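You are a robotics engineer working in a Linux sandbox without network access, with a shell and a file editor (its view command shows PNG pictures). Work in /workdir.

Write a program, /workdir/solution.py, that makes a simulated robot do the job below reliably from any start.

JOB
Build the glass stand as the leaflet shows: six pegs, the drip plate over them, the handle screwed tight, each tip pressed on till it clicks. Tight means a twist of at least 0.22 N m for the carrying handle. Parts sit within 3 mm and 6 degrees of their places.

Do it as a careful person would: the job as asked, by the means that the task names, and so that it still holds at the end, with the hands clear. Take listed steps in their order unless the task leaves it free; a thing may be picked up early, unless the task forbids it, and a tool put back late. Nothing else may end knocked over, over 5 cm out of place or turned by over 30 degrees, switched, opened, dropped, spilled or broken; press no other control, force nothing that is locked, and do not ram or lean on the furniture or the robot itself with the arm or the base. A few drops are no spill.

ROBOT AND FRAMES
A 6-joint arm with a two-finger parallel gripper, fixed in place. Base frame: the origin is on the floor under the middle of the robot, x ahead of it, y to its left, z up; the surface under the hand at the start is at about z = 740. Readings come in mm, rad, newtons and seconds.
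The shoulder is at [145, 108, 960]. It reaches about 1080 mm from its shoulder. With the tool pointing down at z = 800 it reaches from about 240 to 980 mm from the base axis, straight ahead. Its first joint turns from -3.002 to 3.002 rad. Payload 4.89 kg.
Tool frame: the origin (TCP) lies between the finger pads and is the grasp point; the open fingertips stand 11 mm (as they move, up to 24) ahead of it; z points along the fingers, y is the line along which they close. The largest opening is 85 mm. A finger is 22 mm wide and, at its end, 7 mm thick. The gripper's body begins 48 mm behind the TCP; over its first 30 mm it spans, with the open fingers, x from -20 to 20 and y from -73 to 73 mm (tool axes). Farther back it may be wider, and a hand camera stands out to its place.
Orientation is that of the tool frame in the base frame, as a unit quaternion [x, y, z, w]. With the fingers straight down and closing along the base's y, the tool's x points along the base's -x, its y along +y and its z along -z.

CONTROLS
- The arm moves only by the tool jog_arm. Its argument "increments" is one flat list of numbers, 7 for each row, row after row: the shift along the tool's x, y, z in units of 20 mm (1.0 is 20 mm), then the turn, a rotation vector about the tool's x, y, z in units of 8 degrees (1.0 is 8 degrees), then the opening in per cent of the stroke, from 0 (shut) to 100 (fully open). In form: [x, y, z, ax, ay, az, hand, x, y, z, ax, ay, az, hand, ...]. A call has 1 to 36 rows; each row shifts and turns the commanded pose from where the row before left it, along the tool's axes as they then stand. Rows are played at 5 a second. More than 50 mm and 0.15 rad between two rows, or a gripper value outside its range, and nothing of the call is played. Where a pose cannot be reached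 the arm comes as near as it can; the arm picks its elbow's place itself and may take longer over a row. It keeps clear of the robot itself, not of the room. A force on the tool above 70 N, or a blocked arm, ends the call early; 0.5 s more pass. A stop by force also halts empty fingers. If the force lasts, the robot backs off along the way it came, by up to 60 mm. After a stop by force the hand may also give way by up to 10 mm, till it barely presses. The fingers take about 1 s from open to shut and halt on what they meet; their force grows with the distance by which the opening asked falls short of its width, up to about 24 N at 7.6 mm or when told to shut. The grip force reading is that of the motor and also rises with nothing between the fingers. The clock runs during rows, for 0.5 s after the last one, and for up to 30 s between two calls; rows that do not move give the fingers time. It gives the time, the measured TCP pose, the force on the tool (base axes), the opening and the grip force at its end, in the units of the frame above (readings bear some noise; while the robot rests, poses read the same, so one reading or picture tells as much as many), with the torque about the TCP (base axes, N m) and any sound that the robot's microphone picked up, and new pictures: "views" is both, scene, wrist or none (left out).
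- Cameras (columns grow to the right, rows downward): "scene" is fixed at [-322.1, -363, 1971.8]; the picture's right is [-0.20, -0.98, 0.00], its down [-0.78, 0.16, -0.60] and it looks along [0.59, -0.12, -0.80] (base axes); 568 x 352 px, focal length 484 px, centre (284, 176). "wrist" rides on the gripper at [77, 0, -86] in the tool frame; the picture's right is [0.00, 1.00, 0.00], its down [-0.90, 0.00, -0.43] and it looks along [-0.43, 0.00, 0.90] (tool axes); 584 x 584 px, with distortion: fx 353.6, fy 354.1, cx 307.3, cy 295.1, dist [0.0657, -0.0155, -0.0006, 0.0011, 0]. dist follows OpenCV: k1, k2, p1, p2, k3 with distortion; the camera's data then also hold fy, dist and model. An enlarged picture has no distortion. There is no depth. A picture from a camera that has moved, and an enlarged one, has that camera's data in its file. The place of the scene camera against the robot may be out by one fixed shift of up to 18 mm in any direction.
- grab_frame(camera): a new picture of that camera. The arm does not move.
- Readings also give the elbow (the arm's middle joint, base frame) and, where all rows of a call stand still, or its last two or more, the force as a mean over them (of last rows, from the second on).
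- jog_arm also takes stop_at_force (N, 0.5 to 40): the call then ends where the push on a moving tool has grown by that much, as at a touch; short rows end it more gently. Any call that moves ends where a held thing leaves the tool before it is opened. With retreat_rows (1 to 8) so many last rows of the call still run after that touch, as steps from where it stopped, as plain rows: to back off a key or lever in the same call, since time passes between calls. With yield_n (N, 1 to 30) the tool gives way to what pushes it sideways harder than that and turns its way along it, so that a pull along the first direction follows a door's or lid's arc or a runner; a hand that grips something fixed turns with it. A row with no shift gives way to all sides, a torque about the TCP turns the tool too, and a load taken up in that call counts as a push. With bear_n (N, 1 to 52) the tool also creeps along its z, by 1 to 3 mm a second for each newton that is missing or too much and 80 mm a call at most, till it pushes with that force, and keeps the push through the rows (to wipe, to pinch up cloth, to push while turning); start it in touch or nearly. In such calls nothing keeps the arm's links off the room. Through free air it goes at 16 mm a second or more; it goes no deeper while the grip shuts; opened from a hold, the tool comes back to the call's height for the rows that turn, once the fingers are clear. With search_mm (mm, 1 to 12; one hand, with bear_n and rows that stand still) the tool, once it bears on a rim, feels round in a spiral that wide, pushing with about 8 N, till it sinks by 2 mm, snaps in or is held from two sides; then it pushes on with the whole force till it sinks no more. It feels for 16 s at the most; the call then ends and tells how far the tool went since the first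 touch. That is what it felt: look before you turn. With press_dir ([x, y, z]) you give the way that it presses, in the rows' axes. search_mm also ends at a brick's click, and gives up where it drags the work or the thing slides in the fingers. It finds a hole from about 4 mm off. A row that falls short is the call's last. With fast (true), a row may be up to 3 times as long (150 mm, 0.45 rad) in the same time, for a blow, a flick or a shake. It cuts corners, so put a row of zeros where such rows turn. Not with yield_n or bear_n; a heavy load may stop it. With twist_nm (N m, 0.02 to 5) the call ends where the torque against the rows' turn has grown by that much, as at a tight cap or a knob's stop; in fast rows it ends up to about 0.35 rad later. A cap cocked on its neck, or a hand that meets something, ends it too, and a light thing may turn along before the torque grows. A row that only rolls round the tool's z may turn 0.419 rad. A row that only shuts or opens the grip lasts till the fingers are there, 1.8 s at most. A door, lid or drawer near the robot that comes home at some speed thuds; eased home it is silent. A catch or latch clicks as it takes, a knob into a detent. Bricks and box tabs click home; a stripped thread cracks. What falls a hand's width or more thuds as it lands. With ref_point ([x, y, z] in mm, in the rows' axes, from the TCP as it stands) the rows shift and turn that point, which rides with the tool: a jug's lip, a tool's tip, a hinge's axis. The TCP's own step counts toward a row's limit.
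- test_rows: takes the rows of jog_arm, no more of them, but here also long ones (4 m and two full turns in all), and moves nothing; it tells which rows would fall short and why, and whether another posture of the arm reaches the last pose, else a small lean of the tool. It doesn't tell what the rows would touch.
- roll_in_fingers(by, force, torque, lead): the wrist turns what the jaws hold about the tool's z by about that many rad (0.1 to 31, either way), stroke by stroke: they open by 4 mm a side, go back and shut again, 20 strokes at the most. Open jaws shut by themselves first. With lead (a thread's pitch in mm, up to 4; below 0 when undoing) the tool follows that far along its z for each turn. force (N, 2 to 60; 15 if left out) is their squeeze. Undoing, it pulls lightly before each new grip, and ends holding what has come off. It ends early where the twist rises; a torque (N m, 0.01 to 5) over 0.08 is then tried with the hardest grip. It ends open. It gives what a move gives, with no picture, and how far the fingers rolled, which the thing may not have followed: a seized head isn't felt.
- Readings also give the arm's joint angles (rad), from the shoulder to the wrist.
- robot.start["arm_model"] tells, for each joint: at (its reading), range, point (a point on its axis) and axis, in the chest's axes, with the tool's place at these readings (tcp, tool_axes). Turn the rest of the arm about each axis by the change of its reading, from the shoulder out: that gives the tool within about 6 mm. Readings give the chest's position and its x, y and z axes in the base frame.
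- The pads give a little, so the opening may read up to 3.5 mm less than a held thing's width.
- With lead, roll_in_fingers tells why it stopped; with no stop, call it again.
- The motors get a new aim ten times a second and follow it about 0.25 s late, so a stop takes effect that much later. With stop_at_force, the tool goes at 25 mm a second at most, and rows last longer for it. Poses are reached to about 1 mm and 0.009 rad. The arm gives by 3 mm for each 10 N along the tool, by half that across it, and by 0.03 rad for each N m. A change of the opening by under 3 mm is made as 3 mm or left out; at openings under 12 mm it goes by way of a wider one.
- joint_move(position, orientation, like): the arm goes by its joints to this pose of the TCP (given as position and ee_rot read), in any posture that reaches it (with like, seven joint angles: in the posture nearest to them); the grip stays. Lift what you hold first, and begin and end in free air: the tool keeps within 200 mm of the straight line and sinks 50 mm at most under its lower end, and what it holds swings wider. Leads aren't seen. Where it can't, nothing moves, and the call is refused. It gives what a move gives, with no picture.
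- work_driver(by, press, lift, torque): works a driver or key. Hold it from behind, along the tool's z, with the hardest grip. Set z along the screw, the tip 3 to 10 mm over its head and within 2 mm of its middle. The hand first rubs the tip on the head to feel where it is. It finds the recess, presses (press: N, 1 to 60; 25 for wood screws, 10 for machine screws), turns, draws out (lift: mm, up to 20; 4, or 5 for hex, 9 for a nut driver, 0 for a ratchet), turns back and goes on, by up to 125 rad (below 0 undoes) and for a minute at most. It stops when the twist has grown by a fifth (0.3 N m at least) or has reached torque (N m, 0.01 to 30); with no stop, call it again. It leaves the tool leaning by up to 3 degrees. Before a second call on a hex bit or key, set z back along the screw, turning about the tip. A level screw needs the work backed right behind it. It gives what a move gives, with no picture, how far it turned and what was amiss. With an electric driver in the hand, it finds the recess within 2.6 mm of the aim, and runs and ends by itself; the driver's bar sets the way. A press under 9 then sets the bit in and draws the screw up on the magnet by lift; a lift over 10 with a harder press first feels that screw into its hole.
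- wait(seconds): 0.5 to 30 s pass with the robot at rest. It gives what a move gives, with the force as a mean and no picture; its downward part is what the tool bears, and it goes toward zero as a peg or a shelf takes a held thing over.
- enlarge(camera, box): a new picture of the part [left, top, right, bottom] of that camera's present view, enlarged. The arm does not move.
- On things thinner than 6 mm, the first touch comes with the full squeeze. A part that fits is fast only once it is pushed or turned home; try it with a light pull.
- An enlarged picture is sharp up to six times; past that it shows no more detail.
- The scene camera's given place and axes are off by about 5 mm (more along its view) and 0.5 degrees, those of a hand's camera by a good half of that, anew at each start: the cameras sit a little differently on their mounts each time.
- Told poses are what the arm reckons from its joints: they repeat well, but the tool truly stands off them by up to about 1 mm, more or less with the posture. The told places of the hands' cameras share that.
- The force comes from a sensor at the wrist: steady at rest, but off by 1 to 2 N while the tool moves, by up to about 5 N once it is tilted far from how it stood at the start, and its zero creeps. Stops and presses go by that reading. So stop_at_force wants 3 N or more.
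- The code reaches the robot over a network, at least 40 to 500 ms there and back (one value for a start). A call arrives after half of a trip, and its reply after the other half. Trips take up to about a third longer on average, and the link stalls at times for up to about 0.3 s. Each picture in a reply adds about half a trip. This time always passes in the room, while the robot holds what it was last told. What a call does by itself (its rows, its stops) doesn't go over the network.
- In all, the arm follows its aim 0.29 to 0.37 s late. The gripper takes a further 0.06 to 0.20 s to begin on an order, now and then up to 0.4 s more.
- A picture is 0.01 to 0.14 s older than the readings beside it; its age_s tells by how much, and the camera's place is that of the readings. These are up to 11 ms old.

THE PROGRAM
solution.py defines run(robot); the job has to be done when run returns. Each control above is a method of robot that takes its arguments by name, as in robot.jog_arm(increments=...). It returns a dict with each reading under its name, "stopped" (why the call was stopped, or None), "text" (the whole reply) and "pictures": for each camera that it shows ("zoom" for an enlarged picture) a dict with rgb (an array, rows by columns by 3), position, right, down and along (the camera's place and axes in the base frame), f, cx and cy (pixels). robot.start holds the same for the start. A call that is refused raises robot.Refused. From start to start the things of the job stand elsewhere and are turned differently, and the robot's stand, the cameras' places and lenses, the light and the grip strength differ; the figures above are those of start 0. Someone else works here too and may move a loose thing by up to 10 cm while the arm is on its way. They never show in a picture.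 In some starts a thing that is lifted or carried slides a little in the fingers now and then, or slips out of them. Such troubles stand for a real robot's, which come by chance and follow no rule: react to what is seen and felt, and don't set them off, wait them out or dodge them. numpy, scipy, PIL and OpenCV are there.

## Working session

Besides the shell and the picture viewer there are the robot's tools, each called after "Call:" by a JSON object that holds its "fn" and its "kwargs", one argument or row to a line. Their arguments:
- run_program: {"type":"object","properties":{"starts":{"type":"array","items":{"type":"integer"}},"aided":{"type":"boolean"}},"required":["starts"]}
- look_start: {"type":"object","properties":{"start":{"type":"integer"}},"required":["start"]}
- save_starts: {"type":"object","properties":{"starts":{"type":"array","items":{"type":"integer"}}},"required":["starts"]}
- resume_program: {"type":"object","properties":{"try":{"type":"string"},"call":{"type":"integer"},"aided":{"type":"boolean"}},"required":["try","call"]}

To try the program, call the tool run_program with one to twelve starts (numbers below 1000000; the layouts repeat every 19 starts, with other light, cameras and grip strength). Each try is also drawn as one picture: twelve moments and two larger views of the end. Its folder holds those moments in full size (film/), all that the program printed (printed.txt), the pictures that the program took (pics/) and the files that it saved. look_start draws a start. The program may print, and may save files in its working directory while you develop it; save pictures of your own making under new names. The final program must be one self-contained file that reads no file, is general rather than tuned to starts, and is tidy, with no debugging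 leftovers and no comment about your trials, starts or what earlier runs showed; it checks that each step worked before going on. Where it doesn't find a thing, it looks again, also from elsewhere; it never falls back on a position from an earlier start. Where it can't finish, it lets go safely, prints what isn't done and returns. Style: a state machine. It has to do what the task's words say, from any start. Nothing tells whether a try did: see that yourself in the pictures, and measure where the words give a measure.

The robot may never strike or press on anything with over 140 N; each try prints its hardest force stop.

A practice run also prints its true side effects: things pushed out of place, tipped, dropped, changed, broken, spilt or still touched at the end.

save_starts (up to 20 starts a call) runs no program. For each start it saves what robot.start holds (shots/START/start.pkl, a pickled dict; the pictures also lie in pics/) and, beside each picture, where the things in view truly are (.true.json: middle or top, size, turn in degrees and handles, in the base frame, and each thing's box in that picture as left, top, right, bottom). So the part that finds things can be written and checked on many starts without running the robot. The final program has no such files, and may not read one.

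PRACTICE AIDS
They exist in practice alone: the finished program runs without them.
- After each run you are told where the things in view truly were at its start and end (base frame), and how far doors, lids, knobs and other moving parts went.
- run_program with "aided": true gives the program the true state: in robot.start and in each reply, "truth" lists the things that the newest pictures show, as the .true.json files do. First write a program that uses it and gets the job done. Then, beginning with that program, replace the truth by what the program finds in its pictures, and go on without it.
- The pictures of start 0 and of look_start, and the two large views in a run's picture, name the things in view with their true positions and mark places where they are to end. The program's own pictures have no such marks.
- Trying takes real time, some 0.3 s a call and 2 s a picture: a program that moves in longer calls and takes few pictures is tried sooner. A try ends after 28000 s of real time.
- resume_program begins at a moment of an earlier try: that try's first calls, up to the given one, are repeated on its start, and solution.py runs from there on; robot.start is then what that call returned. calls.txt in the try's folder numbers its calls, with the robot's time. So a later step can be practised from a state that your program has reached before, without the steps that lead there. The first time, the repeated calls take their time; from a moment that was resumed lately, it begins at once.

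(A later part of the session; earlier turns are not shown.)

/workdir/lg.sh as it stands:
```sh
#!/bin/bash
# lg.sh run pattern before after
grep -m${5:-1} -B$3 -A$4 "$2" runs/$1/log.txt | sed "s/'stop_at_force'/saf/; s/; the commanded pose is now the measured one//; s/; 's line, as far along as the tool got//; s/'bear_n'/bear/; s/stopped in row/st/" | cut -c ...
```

Call:
{"fn": "run_program", "kwargs": {
  "starts": [181,182,183,184,185,186,187,188,189,190,191,192]
}}

```text
start 181: the program ran to its end; ended at 831 s after 371 calls; force stops 0; side effects: none; picture: runs/027_start181/film.png
truly, at the start (base frame, mm): chrome peg middle [433.0, -624.0, 813.0], turned -135.0 degrees; chrome peg middle [398.0, -660.0, 813.0], turned -135.0 degrees; chrome peg middle [363.0, -695.0, 813.0], turned -135.0 degrees; chrome peg middle [469.0, -660.0, 813.0], turned -135.0 degrees; chrome peg middle [433.0, -695.0, 813.0], turned -135.0 degrees; chrome peg middle [398.0, -730.0, 813.0], turned -135.0 degrees; drip plate middle [796.0, -284.0, 752.0], turned -46.0 degrees; carrying handle middle [604.0, -185.0, 758.0], turned -87.0 degrees; peg tip middle [528.0, -727.0, 750.0], turned -21.0 degrees; peg tip middle [384.0, -572.0, 750.0], turned 56.0 degrees; peg tip middle [361.0, -482.0, 750.0], turned -166.0 degrees; peg tip middle [271.0, -631.0, 750.0], turned 78.0 degrees; peg tip middle [425.0, -377.0, 750.0], turned 15.0 degrees; peg tip middle [171.0, -592.0, 750.0], turned -155.0 degrees; glass stand base middle [564.0, -465.0, 771.0], turned -135.0 degrees
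truly, at the end (base frame, mm): chrome peg middle [627.0, -402.0, 813.0], turned -135.0 degrees; chrome peg middle [651.0, -489.0, 813.0], turned -135.0 degrees; chrome peg middle [587.0, -552.0, 813.0], turned -135.0 degrees; chrome peg middle [541.0, -378.0, 813.0], turned -135.0 degrees; chrome peg middle [477.0, -442.0, 813.0], turned -135.0 degrees; chrome peg middle [500.0, -529.0, 813.0], turned -135.0 degrees; drip plate middle [564.0, -465.0, 778.0], turned -75.0 degrees; carrying handle middle [564.0, -465.0, 865.0], turned -159.0 degrees; peg tip middle [500.0, -529.0, 878.0], turned 159.0 degrees; peg tip middle [627.0, -402.0, 878.0], turned 175.0 degrees; peg tip middle [587.0, -552.0, 878.0], turned 134.0 degrees; peg tip middle [541.0, -378.0, 878.0], turned 3.0 degrees; peg tip middle [651.0, -489.0, 878.0], turned 1.0 degrees; peg tip middle [477.0, -442.0, 878.0], turned -140.0 degrees
The glass stand is built.

start 182: the program ran to its end; ended at 1979 s after 952 calls; force stops 0; side effects: none; picture: runs/027_start182/film.png
truly, at the start (base frame, mm): chrome peg middle [469.0, -518.0, 813.0], turned -135.0 degrees; chrome peg middle [433.0, -554.0, 813.0], turned -135.0 degrees; chrome peg middle [398.0, -589.0, 813.0], turned -135.0 degrees; chrome peg middle [504.0, -554.0, 813.0], turned -135.0 degrees; chrome peg middle [469.0, -589.0, 813.0], turned -135.0 degrees; chrome peg middle [433.0, -624.0, 813.0], turned -135.0 degrees; drip plate middle [862.0, -133.0, 752.0], turned 64.0 degrees; carrying handle middle [537.0, -212.0, 758.0], turned -5.0 degrees; peg tip middle [413.0, -333.0, 750.0], turned 123.0 degrees; peg tip middle [550.0, -530.0, 750.0], turned -89.0 degrees; peg tip middle [592.0, -639.0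, 750.0], turned -51.0 degrees; peg tip middle [410.0, -251.0, 750.0], turned 53.0 degrees; peg tip middle [689.0, -484.0, 750.0], turned 32.0 degrees; peg tip middle [530.0, -715.0, 750.0], turned -57.0 degrees
truly, at the end (base frame, mm): chrome peg middle [663.0, -296.0, 813.0], turned -135.0 degrees; chrome peg middle [686.0, -382.0, 813.0], turned -135.0 degrees; chrome peg middle [421.0, -602.0, 824.0], turned -136.0 degrees; chrome peg middle [576.0, -273.0, 813.0], turned -135.0 degrees; chrome peg middle [512.0, -336.0, 813.0], turned -135.0 degrees; chrome peg middle [437.0, -630.0, 814.0], turned -132.0 degrees; drip plate middle [862.0, -133.0, 752.0], turned 64.0 degrees; carrying handle middle [537.0, -212.0, 758.0], turned -5.0 degrees; peg tip middle [413.0, -333.0, 750.0], turned 123.0 degrees; peg tip middle [550.0, -530.0, 750.0], turned -89.0 degrees; peg tip middle [592.0, -639.0, 750.0], turned -51.0 degrees; peg tip middle [410.0, -251.0, 750.0], turned 53.0 degrees; peg tip middle [689.0, -484.0, 750.0], turned 32.0 degrees; peg tip middle [530.0, -715.0, 750.0], turned -57.0 degrees
set_peg: the peg met no seat
fetch: the peg is no longer where it was seen
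choose: no peg was found
choose: no peg was found
fetch: the peg is no longer where it was seen
choose: no peg was found
choose: no peg was found
choose: no peg was found
fetch: the peg is no longer where it was seen
choose: no peg was found
fetch: the peg is no longer where it was seen
fetch: the peg is no longer where it was seen
fetch: the peg is no longer where it was seen
fetch: the peg is no longer where it was seen
fetch: the fingers met something on their way to the peg
set_peg: the peg is not seen in the fingers as it was taken
choose: no peg was found
choose: no peg was found
choose: no peg was found
choose: no peg was found
Not done: 2 x peg, 1 x drip plate, 1 x handle, 6 x tip.

start 183: the program ran to its end; ended at 723 s after 369 calls; force stops 0; side effects: none; picture: runs/027_start183/film.png
truly, at the start (base frame, mm): chrome peg middle [363.0, -554.0, 813.0], turned -135.0 degrees; chrome peg middle [327.0, -589.0, 813.0], turned -135.0 degrees; chrome peg middle [292.0, -624.0, 813.0], turned -135.0 degrees; chrome peg middle [398.0, -589.0, 813.0], turned -135.0 degrees; chrome peg middle [363.0, -624.0, 813.0], turned -135.0 degrees; chrome peg middle [327.0, -660.0, 813.0], turned -135.0 degrees; drip plate middle [653.0, -159.0, 752.0], turned -147.0 degrees; carrying handle middle [278.0, -466.0, 758.0], turned 80.0 degrees; peg tip middle [442.0, -710.0, 750.0], turned -45.0 degrees; peg tip middle [371.0, -247.0, 750.0], turned -177.0 degrees; peg tip middle [211.0, -549.0, 750.0], turned 38.0 degrees; peg tip middle [151.0, -515.0, 750.0], turned -85.0 degrees; peg tip middle [168.0, -401.0, 750.0], turned 146.0 degrees; peg tip middle [324.0, -325.0, 750.0], turned 83.0 degrees; glass stand base middle [494.0, -395.0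, 771.0], turned -135.0 degrees
truly, at the end (base frame, mm): chrome peg middle [557.0, -331.0, 813.0], turned -135.0 degrees; chrome peg middle [580.0, -418.0, 813.0], turned -135.0 degrees; chrome peg middle [516.0, -481.0, 813.0], turned -135.0 degrees; chrome peg middle [470.0, -307.0, 813.0], turned -135.0 degrees; chrome peg middle [406.0, -371.0, 813.0], turned -135.0 degrees; chrome peg middle [430.0, -458.0, 813.0], turned -135.0 degrees; drip plate middle [493.0, -394.0, 778.0], turned -135.0 degrees; carrying handle middle [493.0, -394.0, 865.0], turned -155.0 degrees; peg tip middle [557.0, -331.0, 878.0], turned 61.0 degrees; peg tip middle [516.0, -481.0, 878.0], turned 123.0 degrees; peg tip middle [430.0, -458.0, 878.0], turned -143.0 degrees; peg tip middle [407.0, -371.0, 878.0], turned -70.0 degrees; peg tip middle [470.0, -307.0, 878.0], turned 72.0 degrees; peg tip middle [580.0, -418.0, 878.0], turned 54.0 degrees
The glass stand is built.

start 184: the program ran to its end; ended at 924 s after 373 calls; force stops 0; side effects: none; picture: runs/027_start184/film.png
truly, at the start (base frame, mm): chrome peg middle [363.0, -554.0, 813.0], turned -135.0 degrees; chrome peg middle [328.0, -589.0, 813.0], turned -135.0 degrees; chrome peg middle [292.0, -624.0, 813.0], turned -135.0 degrees; chrome peg middle [398.0, -589.0, 813.0], turned -135.0 degrees; chrome peg middle [363.0, -624.0, 813.0], turned -135.0 degrees; chrome peg middle [328.0, -660.0, 813.0], turned -135.0 degrees; drip plate middle [716.0, -102.0, 752.0], turned -179.0 degrees; carrying handle middle [563.0, -238.0, 815.0], turned -143.0 degrees; peg tip middle [450.0, -180.0, 750.0], turned -21.0 degrees; peg tip middle [217.0, -670.0, 750.0], turned -156.0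 degrees; peg tip middle [325.0, -262.0, 750.0], turned 48.0 degrees; peg tip middle [155.0, -527.0, 750.0], turned 61.0 degrees; peg tip middle [292.0, -417.0, 750.0], turned 125.0 degrees; peg tip middle [161.0, -593.0, 750.0], turned -128.0 degrees; glass stand base middle [494.0, -394.0, 771.0], turned -135.0 degrees
truly, at the end (base frame, mm): chrome peg middle [557.0, -331.0, 813.0], turned -135.0 degrees; chrome peg middle [580.0, -418.0, 813.0], turned -135.0 degrees; chrome peg middle [517.0, -481.0, 813.0], turned -135.0 degrees; chrome peg middle [470.0, -308.0, 813.0], turned -135.0 degrees; chrome peg middle [406.0, -371.0, 813.0], turned -136.0 degrees; chrome peg middle [430.0, -458.0, 813.0], turned -135.0 degrees; drip plate middle [494.0, -395.0, 778.0], turned 165.0 degrees; carrying handle middle [494.0, -394.0, 865.0], turned -142.0 degrees; peg tip middle [557.0, -331.0, 878.0], turned 100.0 degrees; peg tip middle [406.0, -371.0, 878.0], turned -138.0 degrees; peg tip middle [517.0, -482.0, 878.0], turned -12.0 degrees; peg tip middle [430.0, -458.0, 878.0], turned -118.0 degrees; peg tip middle [580.0, -418.0, 878.0], turned 94.0 degrees; peg tip middle [470.0, -308.0, 878.0], turned 159.0 degrees
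The glass stand is built.

start 185: the program ran to its end; ended at 789 s after 379 calls; force stops 0; side effects: none; picture: runs/027_start185/film.png
truly, at the start (base frame, mm): chrome peg middle [434.0, -553.0, 813.0], turned -135.0 degrees; chrome peg middle [398.0, -589.0, 813.0], turned -135.0 degrees; chrome peg middle [363.0, -624.0, 813.0], turned -135.0 degrees; chrome peg middle [469.0, -589.0, 813.0], turned -135.0 degrees; chrome peg middle [434.0, -624.0, 813.0], turned -135.0 degrees; chrome peg middle [398.0, -660.0, 813.0], turned -135.0 degrees; drip plate middle [783.0, -129.0, 752.0], turned -50.0 degrees; carrying handle middle [696.0, -282.0, 758.0], turned 107.0 degrees; peg tip middle [233.0, -513.0, 750.0], turned 150.0 degrees; peg tip middle [317.0, -471.0, 750.0], turned 40.0 degrees; peg tip middle [303.0, -364.0, 750.0], turned -167.0 degrees; peg tip middle [548.0, -595.0, 750.0], turned 168.0 degrees; peg tip middle [394.0, -276.0, 750.0], turned 105.0 degrees; peg tip middle [282.0, -418.0, 750.0], turned -72.0 degrees
truly, at the end (base frame, mm): chrome peg middle [627.0, -331.0, 813.0], turned -135.0 degrees; chrome peg middle [651.0, -417.0, 813.0], turned -135.0 degrees; chrome peg middle [587.0, -481.0, 813.0], turned -135.0 degrees; chrome peg middle [541.0, -307.0, 813.0], turned -136.0 degrees; chrome peg middle [477.0, -371.0, 813.0], turned -135.0 degrees; chrome peg middle [500.0, -458.0, 813.0], turned -135.0 degrees; drip plate middle [564.0, -394.0, 778.0], turned -75.0 degrees; carrying handle middle [564.0, -394.0, 865.0], turned -150.0 degrees; peg tip middle [477.0, -371.0, 878.0], turned 165.0 degrees; peg tip middle [627.0, -331.0, 878.0], turned 159.0 degrees; peg tip middle [500.0, -458.0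, 878.0], turned 13.0 degrees; peg tip middle [651.0, -417.0, 878.0], turned 139.0 degrees; peg tip middle [587.0, -481.0, 878.0], turned 44.0 degrees; peg tip middle [541.0, -307.0, 878.0], turned -146.0 degrees
The glass stand is built.

start 186: the program ran to its end; ended at 765 s after 369 calls; force stops 0; side effects: none; picture: runs/027_start186/film.png
truly, at the start (base frame, mm): chrome peg middle [434.0, -624.0, 813.0], turned -135.0 degrees; chrome peg middle [398.0, -660.0, 813.0], turned -135.0 degrees; chrome peg middle [363.0, -695.0, 813.0], turned -135.0 degrees; chrome peg middle [469.0, -660.0, 813.0], turned -135.0 degrees; chrome peg middle [434.0, -695.0, 813.0], turned -135.0 degrees; chrome peg middle [398.0, -730.0, 813.0], turned -135.0 degrees; drip plate middle [775.0, -157.0, 752.0], turned 126.0 degrees; carrying handle middle [515.0, -266.0, 758.0], turned 87.0 degrees; peg tip middle [218.0, -656.0, 750.0], turned -126.0 degrees; peg tip middle [346.0, -417.0, 750.0], turned -156.0 degrees; peg tip middle [262.0, -554.0, 750.0], turned -144.0 degrees; peg tip middle [607.0, -640.0, 750.0], turned -14.0 degrees; peg tip middle [501.0, -728.0, 750.0], turned -173.0 degrees; peg tip middle [279.0, -674.0, 750.0], turned 45.0 degrees
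truly, at the end (base frame, mm): chrome peg middle [628.0, -401.0, 813.0], turned -135.0 degrees; chrome peg middle [651.0, -488.0, 813.0], turned -134.0 degrees; chrome peg middle [588.0, -552.0, 813.0], turned -135.0 degrees; chrome peg middle [541.0, -378.0, 813.0], turned -135.0 degrees; chrome peg middle [477.0, -442.0, 813.0], turned -135.0 degrees; chrome peg middle [500.0, -529.0, 813.0], turned -135.0 degrees; drip plate middle [564.0, -465.0, 778.0], turned 105.0 degrees; carrying handle middle [564.0, -465.0, 865.0], turned -176.0 degrees; peg tip middle [477.0, -442.0, 878.0], turned -112.0 degrees; peg tip middle [588.0, -552.0, 878.0], turned 143.0 degrees; peg tip middle [500.0, -529.0, 878.0], turned 35.0 degrees; peg tip middle [651.0, -488.0, 878.0], turned -43.0 degrees; peg tip middle [628.0, -401.0, 878.0], turned -54.0 degrees; peg tip middle [541.0, -378.0, 878.0], turned -30.0 degrees
The glass stand is built.

start 187: the program ran to its end; ended at 761 s after 386 calls; force stops 0; side effects: none; picture: runs/027_start187/film.png
truly, at the start (base frame, mm): chrome peg middle [433.0, -554.0, 813.0], turned -135.0 degrees; chrome peg middle [398.0, -589.0, 813.0], turned -135.0 degrees; chrome peg middle [363.0, -624.0, 813.0], turned -135.0 degrees; chrome peg middle [469.0, -589.0, 813.0], turned -135.0 degrees; chrome peg middle [433.0, -624.0, 813.0], turned -135.0 degrees; chrome peg middle [398.0, -660.0, 813.0], turned -135.0 degrees; drip plate middle [745.0, -101.0, 752.0], turned 148.0 degrees; carrying handle middle [459.0, -207.0, 758.0], turned 86.0 degrees; peg tip middle [420.0, -726.0, 750.0], turned -106.0 degrees; peg tip middle [228.0, -447.0, 750.0], turned -14.0 degrees; peg tip middle [688.0, -511.0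, 750.0], turned -92.0 degrees; peg tip middle [367.0, -397.0, 750.0], turned -64.0 degrees; peg tip middle [428.0, -492.0, 750.0], turned -33.0 degrees; peg tip middle [492.0, -702.0, 750.0], turned -170.0 degrees
truly, at the end (base frame, mm): chrome peg middle [627.0, -331.0, 813.0], turned -135.0 degrees; chrome peg middle [651.0, -417.0, 813.0], turned -135.0 degrees; chrome peg middle [587.0, -481.0, 813.0], turned -135.0 degrees; chrome peg middle [540.0, -307.0, 813.0], turned -134.0 degrees; chrome peg middle [477.0, -371.0, 813.0], turned -135.0 degrees; chrome peg middle [500.0, -458.0, 813.0], turned -135.0 degrees; drip plate middle [564.0, -395.0, 778.0], turned 165.0 degrees; carrying handle middle [564.0, -394.0, 865.0], turned -159.0 degrees; peg tip middle [477.0, -371.0, 878.0], turned -76.0 degrees; peg tip middle [540.0, -307.0, 878.0], turned -90.0 degrees; peg tip middle [587.0, -481.0, 878.0], turned 179.0 degrees; peg tip middle [627.0, -331.0, 878.0], turned 63.0 degrees; peg tip middle [500.0, -458.0, 878.0], turned 11.0 degrees
The glass stand is built.

start 188: the program ran to its end; ended at 764 s after 375 calls; force stops 0; side effects: none; picture: runs/027_start188/film.png
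truly, at the start (base frame, mm): chrome peg middle [469.0, -589.0, 813.0], turned -135.0 degrees; chrome peg middle [434.0, -624.0, 813.0], turned -135.0 degrees; chrome peg middle [398.0, -660.0, 813.0], turned -135.0 degrees; chrome peg middle [504.0, -624.0, 813.0], turned -135.0 degrees; chrome peg middle [469.0, -660.0, 813.0], turned -135.0 degrees; chrome peg middle [434.0, -695.0, 813.0], turned -135.0 degrees; drip plate middle [870.0, -203.0, 752.0], turned -128.0 degrees; carrying handle middle [392.0, -332.0, 758.0], turned 23.0 degrees; peg tip middle [218.0, -643.0, 750.0], turned -92.0 degrees; peg tip middle [448.0, -493.0, 750.0], turned 57.0 degrees; peg tip middle [590.0, -651.0, 750.0], turned 38.0 degrees; peg tip middle [621.0, -245.0, 750.0], turned 0.0 degrees; peg tip middle [323.0, -556.0, 750.0], turned 69.0 degrees; peg tip middle [250.0, -480.0, 750.0], turned -25.0 degrees
truly, at the end (base frame, mm): chrome peg middle [663.0, -366.0, 813.0], turned -135.0 degrees; chrome peg middle [686.0, -453.0, 813.0], turned -135.0 degrees; chrome peg middle [623.0, -517.0, 813.0], turned -135.0 degrees; chrome peg middle [576.0, -343.0, 813.0], turned -135.0 degrees; chrome peg middle [513.0, -407.0, 813.0], turned -135.0 degrees; chrome peg middle [536.0, -493.0, 813.0], turned -127.0 degrees; drip plate middle [600.0, -430.0, 778.0], turned -135.0 degrees; carrying handle middle [600.0, -430.0, 865.0], turned 72.0 degrees; peg tip middle [513.0, -407.0, 878.0], turned -82.0 degrees; peg tip middle [686.0, -453.0, 878.0], turned 27.0 degrees; peg tip middle [663.0, -366.0, 878.0], turned 157.0 degrees; peg tip middle [623.0, -517.0, 878.0], turned -59.0 degrees; peg tip middle [536.0, -493.0, 878.0], turned -111.0 degrees; peg tip middle [576.0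, -343.0, 878.0], turned -100.0 degrees
The glass stand is built.

start 189: the program ran to its end; ended at 864 s after 447 calls; force stops 0; side effects: none; picture: runs/027_start189/film.png
truly, at the start (base frame, mm): chrome peg middle [328.0, -589.0, 813.0], turned -135.0 degrees; chrome peg middle [292.0, -624.0, 813.0], turned -135.0 degrees; chrome peg middle [257.0, -660.0, 813.0], turned -135.0 degrees; chrome peg middle [363.0, -624.0, 813.0], turned -135.0 degrees; chrome peg middle [328.0, -660.0, 813.0], turned -135.0 degrees; chrome peg middle [292.0, -695.0, 813.0], turned -135.0 degrees; drip plate middle [722.0, -214.0, 752.0], turned 57.0 degrees; carrying handle middle [550.0, -152.0, 758.0], turned 48.0 degrees; peg tip middle [423.0, -252.0, 750.0], turned 146.0 degrees; peg tip middle [401.0, -777.0, 750.0], turned -78.0 degrees; peg tip middle [431.0, -734.0, 750.0], turned -12.0 degrees; peg tip middle [165.0, -741.0, 750.0], turned -100.0 degrees; peg tip middle [69.0, -522.0, 750.0], turned -30.0 degrees; peg tip middle [151.0, -659.0, 750.0], turned 14.0 degrees; glass stand base middle [458.0, -430.0, 771.0], turned -135.0 degrees; leaflet middle [686.0, -630.0, 873.0], turned -129.0 degrees
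truly, at the end (base frame, mm): chrome peg middle [522.0, -366.0, 813.0], turned -135.0 degrees; chrome peg middle [545.0, -453.0, 813.0], turned -134.0 degrees; chrome peg middle [482.0, -516.0, 813.0], turned -135.0 degrees; chrome peg middle [435.0, -343.0, 813.0], turned -135.0 degrees; chrome peg middle [372.0, -406.0, 813.0], turned -135.0 degrees; chrome peg middle [395.0, -493.0, 813.0], turned -135.0 degrees; drip plate middle [458.0, -430.0, 778.0], turned 45.0 degrees; carrying handle middle [458.0, -430.0, 865.0], turned 177.0 degrees; peg tip middle [545.0, -453.0, 878.0], turned 116.0 degrees; peg tip middle [522.0, -366.0, 879.0], turned 42.0 degrees; peg tip middle [482.0, -516.0, 878.0], turned -102.0 degrees; peg tip middle [372.0, -406.0, 878.0], turned -75.0 degrees; peg tip middle [435.0, -343.0, 878.0], turned -120.0 degrees; peg tip middle [395.0, -493.0, 879.0], turned -166.0 degrees
The glass stand is built.

start 190: the program ran to its end; ended at 732 s after 374 calls; force stops 0; side effects: none; picture: runs/027_start190/film.png
truly, at the start (base frame, mm): chrome peg middle [363.0, -624.0, 813.0], turned -135.0 degrees; chrome peg middle [328.0, -660.0, 813.0], turned -135.0 degrees; chrome peg middle [292.0, -695.0, 813.0], turned -135.0 degrees; chrome peg middle [398.0, -660.0, 813.0], turned -135.0 degrees; chrome peg middle [363.0, -695.0, 813.0], turned -135.0 degrees; chrome peg middle [328.0, -730.0, 813.0], turned -135.0 degrees; drip plate middle [831.0, -278.0, 752.0], turned -35.0 degrees; carrying handle middle [649.0, -358.0, 758.0], turned -30.0 degrees; peg tip middle [273.0, -464.0, 750.0], turned -64.0 degrees; peg tip middle [247.0, -573.0, 750.0], turned 100.0 degrees; peg tip middle [373.0, -560.0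, 750.0], turned 111.0 degrees; peg tip middle [393.0, -345.0, 750.0], turned -33.0 degrees; peg tip middle [316.0, -806.0, 750.0], turned -97.0 degrees; peg tip middle [213.0, -474.0, 750.0], turned -151.0 degrees; glass stand base middle [494.0, -465.0, 771.0], turned -135.0 degrees
truly, at the end (base frame, mm): chrome peg middle [557.0, -402.0, 813.0], turned -135.0 degrees; chrome peg middle [580.0, -488.0, 813.0], turned -135.0 degrees; chrome peg middle [517.0, -552.0, 813.0], turned -135.0 degrees; chrome peg middle [470.0, -378.0, 813.0], turned -135.0 degrees; chrome peg middle [407.0, -442.0, 813.0], turned -135.0 degrees; chrome peg middle [430.0, -529.0, 813.0], turned -135.0 degrees; drip plate middle [493.0, -465.0, 778.0], turned -15.0 degrees; carrying handle middle [494.0, -465.0, 865.0], turned 89.0 degrees; peg tip middle [557.0, -402.0, 878.0], turned 58.0 degrees; peg tip middle [430.0, -529.0, 878.0], turned -80.0 degrees; peg tip middle [580.0, -488.0, 878.0], turned 51.0 degrees; peg tip middle [517.0, -552.0, 878.0], turned -94.0 degrees; peg tip middle [407.0, -442.0, 878.0], turned -51.0 degrees; peg tip middle [470.0, -378.0, 878.0], turned 118.0 degrees
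The glass stand is built.

start 191: the program ran to its end; ended at 752 s after 409 calls; force stops 0; side effects: none; picture: runs/027_start191/film.png
truly, at the start (base frame, mm): chrome peg middle [398.0, -589.0, 813.0], turned -135.0 degrees; chrome peg middle [363.0, -624.0, 813.0], turned -135.0 degrees; chrome peg middle [328.0, -660.0, 813.0], turned -135.0 degrees; chrome peg middle [434.0, -624.0, 813.0], turned -135.0 degrees; chrome peg middle [398.0, -660.0, 813.0], turned -135.0 degrees; chrome peg middle [363.0, -695.0, 813.0], turned -135.0 degrees; drip plate middle [744.0, -128.0, 752.0], turned -173.0 degrees; carrying handle middle [319.0, -473.0, 758.0], turned 172.0 degrees; peg tip middle [434.0, -810.0, 750.0], turned 89.0 degrees; peg tip middle [578.0, -224.0, 750.0], turned 43.0 degrees; peg tip middle [501.0, -606.0, 750.0], turned -137.0 degrees; peg tip middle [214.0, -505.0, 750.0], turned 112.0 degrees; peg tip middle [154.0, -523.0, 750.0], turned 124.0 degrees; peg tip middle [501.0, -711.0, 750.0], turned -30.0 degrees
truly, at the end (base frame, mm): chrome peg middle [593.0, -366.0, 813.0], turned -134.0 degrees; chrome peg middle [616.0, -453.0, 813.0], turned -135.0 degrees; chrome peg middle [552.0, -516.0, 813.0], turned -135.0 degrees; chrome peg middle [506.0, -343.0, 813.0], turned -123.0 degrees; chrome peg middle [442.0, -406.0, 813.0], turned -135.0 degrees; chrome peg middle [465.0, -493.0, 813.0], turned -134.0 degrees; drip plate middle [529.0, -429.0, 778.0], turned 165.0 degrees; carrying handle middle [529.0, -430.0, 865.0], turned -160.0 degrees; peg tip middle [442.0, -406.0, 878.0], turned 104.0 degrees; peg tip middle [552.0, -517.0, 878.0], turned -16.0 degrees; peg tip middle [616.0, -453.0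, 878.0], turned -168.0 degrees; peg tip middle [465.0, -493.0, 878.0], turned -68.0 degrees; peg tip middle [506.0, -343.0, 878.0], turned 44.0 degrees; peg tip middle [593.0, -366.0, 878.0], turned 45.0 degrees
set_plate: the arm did not get where it was sent (stopped in row 8: the held thing left the tool; the commanded pose is now the measured one)
The glass stand is built.

start 192: the program ran to its end; ended at 46 s after 41 calls; force stops 0; side effects: none; picture: runs/027_start192/film.png
truly, at the start (base frame, mm): chrome peg middle [433.0, -624.0, 813.0], turned -135.0 degrees; chrome peg middle [398.0, -660.0, 813.0], turned -135.0 degrees; chrome peg middle [363.0, -695.0, 813.0], turned -135.0 degrees; chrome peg middle [469.0, -660.0, 813.0], turned -135.0 degrees; chrome peg middle [433.0, -695.0, 813.0], turned -135.0 degrees; chrome peg middle [398.0, -730.0, 813.0], turned -135.0 degrees; drip plate middle [747.0, -276.0, 752.0], turned 139.0 degrees; carrying handle middle [457.0, -274.0, 752.0], turned -133.0 degrees; peg tip middle [425.0, -350.0, 750.0], turned -82.0 degrees; peg tip middle [296.0, -515.0, 750.0], turned -138.0 degrees; peg tip middle [302.0, -575.0, 750.0], turned 94.0 degrees; peg tip middle [352.0, -531.0, 750.0], turned 85.0 degrees; peg tip middle [423.0, -546.0, 750.0], turned -119.0 degrees; peg tip middle [264.0, -658.0, 750.0], turned -173.0 degrees
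truly, at the end (base frame, mm): chrome peg middle [433.0, -624.0, 813.0], turned -135.0 degrees; chrome peg middle [398.0, -660.0, 813.0], turned -135.0 degrees; chrome peg middle [363.0, -695.0, 813.0], turned -135.0 degrees; chrome peg middle [469.0, -660.0, 813.0], turned -135.0 degrees; chrome peg middle [433.0, -695.0, 813.0], turned -135.0 degrees; chrome peg middle [398.0, -730.0, 813.0], turned -135.0 degrees; drip plate middle [747.0, -276.0, 752.0], turned 139.0 degrees; carrying handle middle [457.0, -274.0, 752.0], turned -133.0 degrees; peg tip middle [425.0, -350.0, 750.0], turned -82.0 degrees; peg tip middle [296.0, -515.0, 750.0], turned -138.0 degrees; peg tip middle [302.0, -575.0, 750.0], turned 94.0 degrees; peg tip middle [352.0, -531.0, 750.0], turned 85.0 degrees; peg tip middle [423.0, -546.0, 750.0], turned -119.0 degrees; peg tip middle [264.0, -658.0, 750.0], turned -173.0 degrees
locate: the arm did not get where it was sent (out of reach)
recover: the arm did not get where it was sent (out of reach)
recover: the arm did not get where it was sent (out of reach)
recover: the arm did not get where it was sent (out of reach)
recover: the arm did not get where it was sent (out of reach)
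recover: the arm did not get where it was sent (out of reach)
recover: the arm did not get where it was sent (out of reach)
recover: the arm did not get where it was sent (out of reach)
recover: the arm did not get where it was sent (out of reach)
recover: the arm did not get where it was sent (out of reach)
recover: the arm did not get where it was sent (out of reach)
recover: the arm did not get where it was sent (out of reach)
recover: the arm did not get where it was sent (out of reach)
recover: the arm did not get where it was sent (out of reach)
recover: the arm did not get where it was sent (out of reach)
recover: the arm did not get where it was sent (out of reach)
recover: the arm did not get where it was sent (out of reach)
recover: the arm did not get where it was sent (out of reach)
recover: the arm did not get where it was sent (out of reach)
recover: the arm did not get where it was sent (out of reach)
leave: the arm did not get where it was sent (out of reach)
Not done: 6 x peg, 1 x drip plate, 1 x handle, 6 x tip.
```

```bash
cd /workdir; head -20 runs/027_start192/log.txt | cut -c1-420; echo; W=230 ./lg.sh 027_start182 'TROUBLE' 32 22
```

```text
== locate #0 [0] 
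  #1 [1.0] 4r g100  p[35.2, -443.9, 1027.0] F[0.0, 0.2, -0.4] Tz0.0 w85.3 j6 -1.932 out of reach, approached as far as the arm can: row 1 (row 1: the arm would meet the robot's body; short by 12.0 mm and 0.0 rad)
!! TROUBLE locate the arm did not get where it was sent (out of reach)
== recover #1 [1.0] 
  #2 [2.2] 2r g100  p[35.2, -443.9, 1026.9] F[0.1, 0.3, -0.9] Tz0.0 w85.3 j6 -1.932 
  #3 [3.2] 4r g100  p[35.2, -443.9, 1026.9] F[0.2, 0.1, -0.5] Tz-0.01 w85.3 j6 -1.932 out of reach, approached as far as the arm can: row 1 (row 1: the arm would meet the robot's body; short by 19.0 mm and 0.0 rad)
!! TROUBLE recover the arm did not get where it was sent (out of reach)
== recover #3 [3.2] 
  #4 [4.5] 2r g100  p[35.2, -443.9, 1026.9] F[0.1, 0.1, -0.7] Tz0.0 w85.3 j6 -1.932 
  #5 [5.5] 4r g100  p[35.2, -443.9, 1026.9] F[-0.1, 0.2, -0.5] Tz0.0 w85.3 j6 -1.932 out of reach, approached as far as the arm can: row 1 (row 1: the arm would meet the robot's body; short by 19.0 mm and 0.0 rad)
!! TROUBLE recover the arm did not get where it was sent (out of reach)
== recover #5 [5.5] 
  #6 [6.7] 2r g100  p[35.2, -443.9, 1026.9] F[-0.1, 0.2, -0.6] Tz-0.01 w85.3 j6 -1.932 
  #7 [7.7] 4r g100  p[35.2, -443.9, 1026.9] F[0.0, 0.3, -0.9] Tz0.0 w85.3 j6 -1.932 out of reach, approached as far as the arm can: row 1 (row 1: the arm would meet the robot's body; short by 19.0 mm and 0.0 rad)
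!! TROUBLE recover the arm did not get where it was sent (out of reach)
== recover #7 [7.7] 
  #8 [9.0] 2r g100  p[35.2, -443.9, 1026.9] F[0.2, 0.2, -0.8] Tz0.0 w85.3 j6 -1.932 
  #9 [10.0] 4r g100  p[35.2, -443.9, 1026.9] F[0.0, 0.2, -0.6] Tz0.0 w85.3 j6 -1.932 out of reach, approached as far as the arm can: row 1 (row 1: the arm would meet the robot's body; short by 19.0 mm and 0.0 rad)
!! TROUBLE recover the arm did not get where it was sent (out of reach)
== recover #9 [10.0] 

  #93 [163.3] 2r g0  p[515.1, -336.4, 888.1] F[-0.3, 0.5, 0.5] Tz0.01 w9.9 j6 -1.136 
  #94 [164.5] 2r g0  p[514.0, -336.3, 887.8] F[-0.2, 0.2, 0.4] Tz0.01 w9.9 j6 -1.138 
  #95 [167.0] 11r g0 {saf: 5} p[514.1, -336.2, 866.7] F[0.7, -0.5, 2.2] Tz0.03 w9.9 j6 -1.138 st 10: touch
  #96 [168.3] 2r g33  p[514.1, -336.2, 866.7] F[0.4, 0.0, 1.6] Tz0.03 w27.7 j6 -1.138 
== fetch #96 [168.3] peg[ 399. -589.  813.]
  #98 [172.8] 17r g33  p[398.9, -588.5, 914.0] F[0.2, 0.0, 0.9] Tz0.01 w27.7 j6 -0.988 
  #99 pic
  fit peg q0.90 d[-0.3  -0.68  0.  ] tool[ -0.95  -0.59 169.34] ax[ 5.69 -2.75] 
  #100 [174.1] 2r g33  p[398.5, -589.5, 910.1] F[0.9, -0.3, 1.3] Tz0.02 w27.7 j6 -0.981 
  #101 [176.6] 9r g33 {saf: 5} p[399.1, -589.6, 868.4] F[0.0, 0.2, 1.3] Tz0.02 w27.7 j6 -0.983 
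  #102 [178.4] 2r g0  p[399.1, -589.6, 868.3] F[0.1, 0.1, 1.0] Tz0.02 w9.9 j6 -0.983 
== set_peg #102 [178.4] 
  #104 [185.8] 32r g0  p[624.2, -446.0, 910.6] F[0.4, -0.5, 0.7] Tz0.02 w9.9 j6 -0.592 
  #105 pic
  fit peg q0.65 d[0.06 0.25 1.98] tool[  0.81   0.25 121.65] ax[-2.87  0.01] 
  fit peg q0.68 d[ 3.5  -0.5   0.73] tool[ -2.7    0.46 129.91] ax[17.62 -0.45] 
  fit peg q0.58 d[ 7.07 -0.96  0.54] tool[ -6.25   0.97 137.11] ax[63.05 -9.18] 
  fit peg q0.35 d[-4.55  1.06  0.98] tool[  5.52  -0.09 143.65] ax[-43.47   1.11] 
  #107 [189.2] 11r g0  p[623.4, -446.8, 917.0] F[0.1, 0.1, 0.5] Tz0.03 w9.9 j6 -0.592 
  #108 pic
  fit peg q0.69 d[ 0.25 -0.11  0.11] tool[ -2.97   0.42 129.8 ] ax[25.51 -2.95] 
  fit peg q0.58 d[ 3.13 -0.57 -0.19] tool[ -5.99   0.7  137.05] ax[45.16 -5.23] 
  fit peg q0.59 d[ 4.94 -1.02  2.  ] tool[ -7.93   0.72 141.83] ax[58.97 -5.23] 
  fit peg q0.59 d[ 7.15 -1.56  3.39] tool[-10.29   0.76 147.4 ] ax[81.21 -7.16] 
  fit ? q0.86 d[-0.45  0.63  0.  ] tool[ 42.78  78.13 178.37] ax[16.66  3.84] 
  #109 [190.9] 3r g0  p[623.8, -445.9, 896.4] F[0.4, 0.3, 0.8] Tz0.01 w9.9 j6 -0.597 
  #110 [192.0] 2r g0  p[623.6, -446.8, 896.4] F[0.8, 0.2, 1.4] Tz0.02 w9.9 j6 -0.597 
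  #111 [194.0] 11r g0 {saf: 5} p[623.5, -447.1, 885.1] F[0.8, -0.2, 1.2] Tz0.02 w9.9 j6 -0.597 st 7: touch
  #112 [195.4] 7r g0 {saf: 12} p[624.2, -447.8, 884.5] F[0.2, 0.2, 0.7] Tz0.03 w9.9 j6 -0.597 st 4: touch
  #113 [212.8] 4r g0 {bear: 12, 'search_mm': 3} p[621.8, -445.1, 882.9] F[-0.1, -0.5, 8.1] Tz0.01 w9.6 j6 -0.583 the tool went since the first touch: [-2.0, 1.6, -1.7]
  #114 [214.0] 7r g0 {saf: 5} p[622.0, -445.6, 882.9] F[0.5, 0.2, 2.1] Tz0.0 w9.6 j6 -0.593 st 3: touch
  #115 [216.2] 7r g0 {saf: 20} p[622.7, -445.5, 873.2] F[0.5, 1.1, 17.5] Tz0.02 w9.6 j6 -0.593 
!! TROUBLE set_peg the peg met no seat
== recover #115 [216.2] 
  #116 [217.3] 2r g0  p[622.7, -445.2, 873.3] F[0.9, 0.0, 9.1] Tz0.03 w9.6 j6 -0.593 
  #117 [218.4] 2r g0  p[622.2, -445.4, 873.3] F[0.8, 0.4, 3.2] Tz0.02 w9.6 j6 -0.595 
  #119 [225.5] 31r g0  p[397.9, -588.5, 913.1] F[0.4, 0.1, 0.5] Tz0.02 w9.6 j6 -0.981 
  #120 [226.8] 3r g0  p[397.8, -588.5, 893.3] F[0.5, 0.4, 0.8] Tz0.02 w9.6 j6 -0.981 
  #121 [228.0] 2r g0  p[398.8, -590.4, 892.3] F[0.1, 0.0, 0.4] Tz0.02 w9.6 j6 -0.99 
  #122 [229.1] 2r g0  p[399.0, -589.2, 893.4] F[0.5, 0.1, 0.2] Tz0.02 w9.6 j6 -0.988 
  #123 [231.6] 36r g0 {saf: 5} p[399.0, -589.4, 873.2] F[0.6, -0.2, 0.9] Tz0.0 w9.6 j6 -0.988 st 10: touch
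  #124 [233.2] 2r g32  p[399.0, -589.3, 873.2] F[0.3, 0.0, 0.8] Tz0.01 w27.7 j6 -0.988 
  #125 [235.7] 9r g32  p[399.1, -588.9, 1099.9] F[0.2, -0.1, 0.0] Tz-0.01 w27.7 j6 -0.988 
== survey #125 [235.7] 
  #127 [237.0] 2r g32  p[399.1, -589.0, 1099.8] F[0.2, 0.0, -0.2] Tz-0.01 w27.7 j6 -0.988 
  #128 [242.3] 23r g100  p[665.3, -79.8, 1097.9] F[0.5, -0.5, 0.9] Tz0.02 w84.8 j6 -1.799 
  #129 pic
  #131 [245.9] 13r g100  p[600.0, -296.4, 1099.6] F[0.1, 0.2, 0.9] Tz0.0 w84.8 j6 -1.829 
  #132 pic
  #134 [249.6] 13r g100  p[466.9, -480.1, 1099.6] F[0.6, -0.1, 0.8] Tz0.0 w84.8 j6 -1.852 
  #135 pic
  #137 [253.2] 13r g100  p[279.2, -608.0, 1100.2] F[0.7, -0.1, 0.6] Tz0.01 w84.8 j6 -1.862 
  #138 pic
  #140 [265.1] 36r g100  p[400.3, -679.7, 1100.1] F[0.3, 0.5, 0.7] Tz0.01 w84.8 j6 1.321 
  #141 [266.4] 3r g100  p[400.3, -679.7, 1100.2] F[0.1, 0.3, 0.6] Tz0.0 w84.8 j6 1.321 
```

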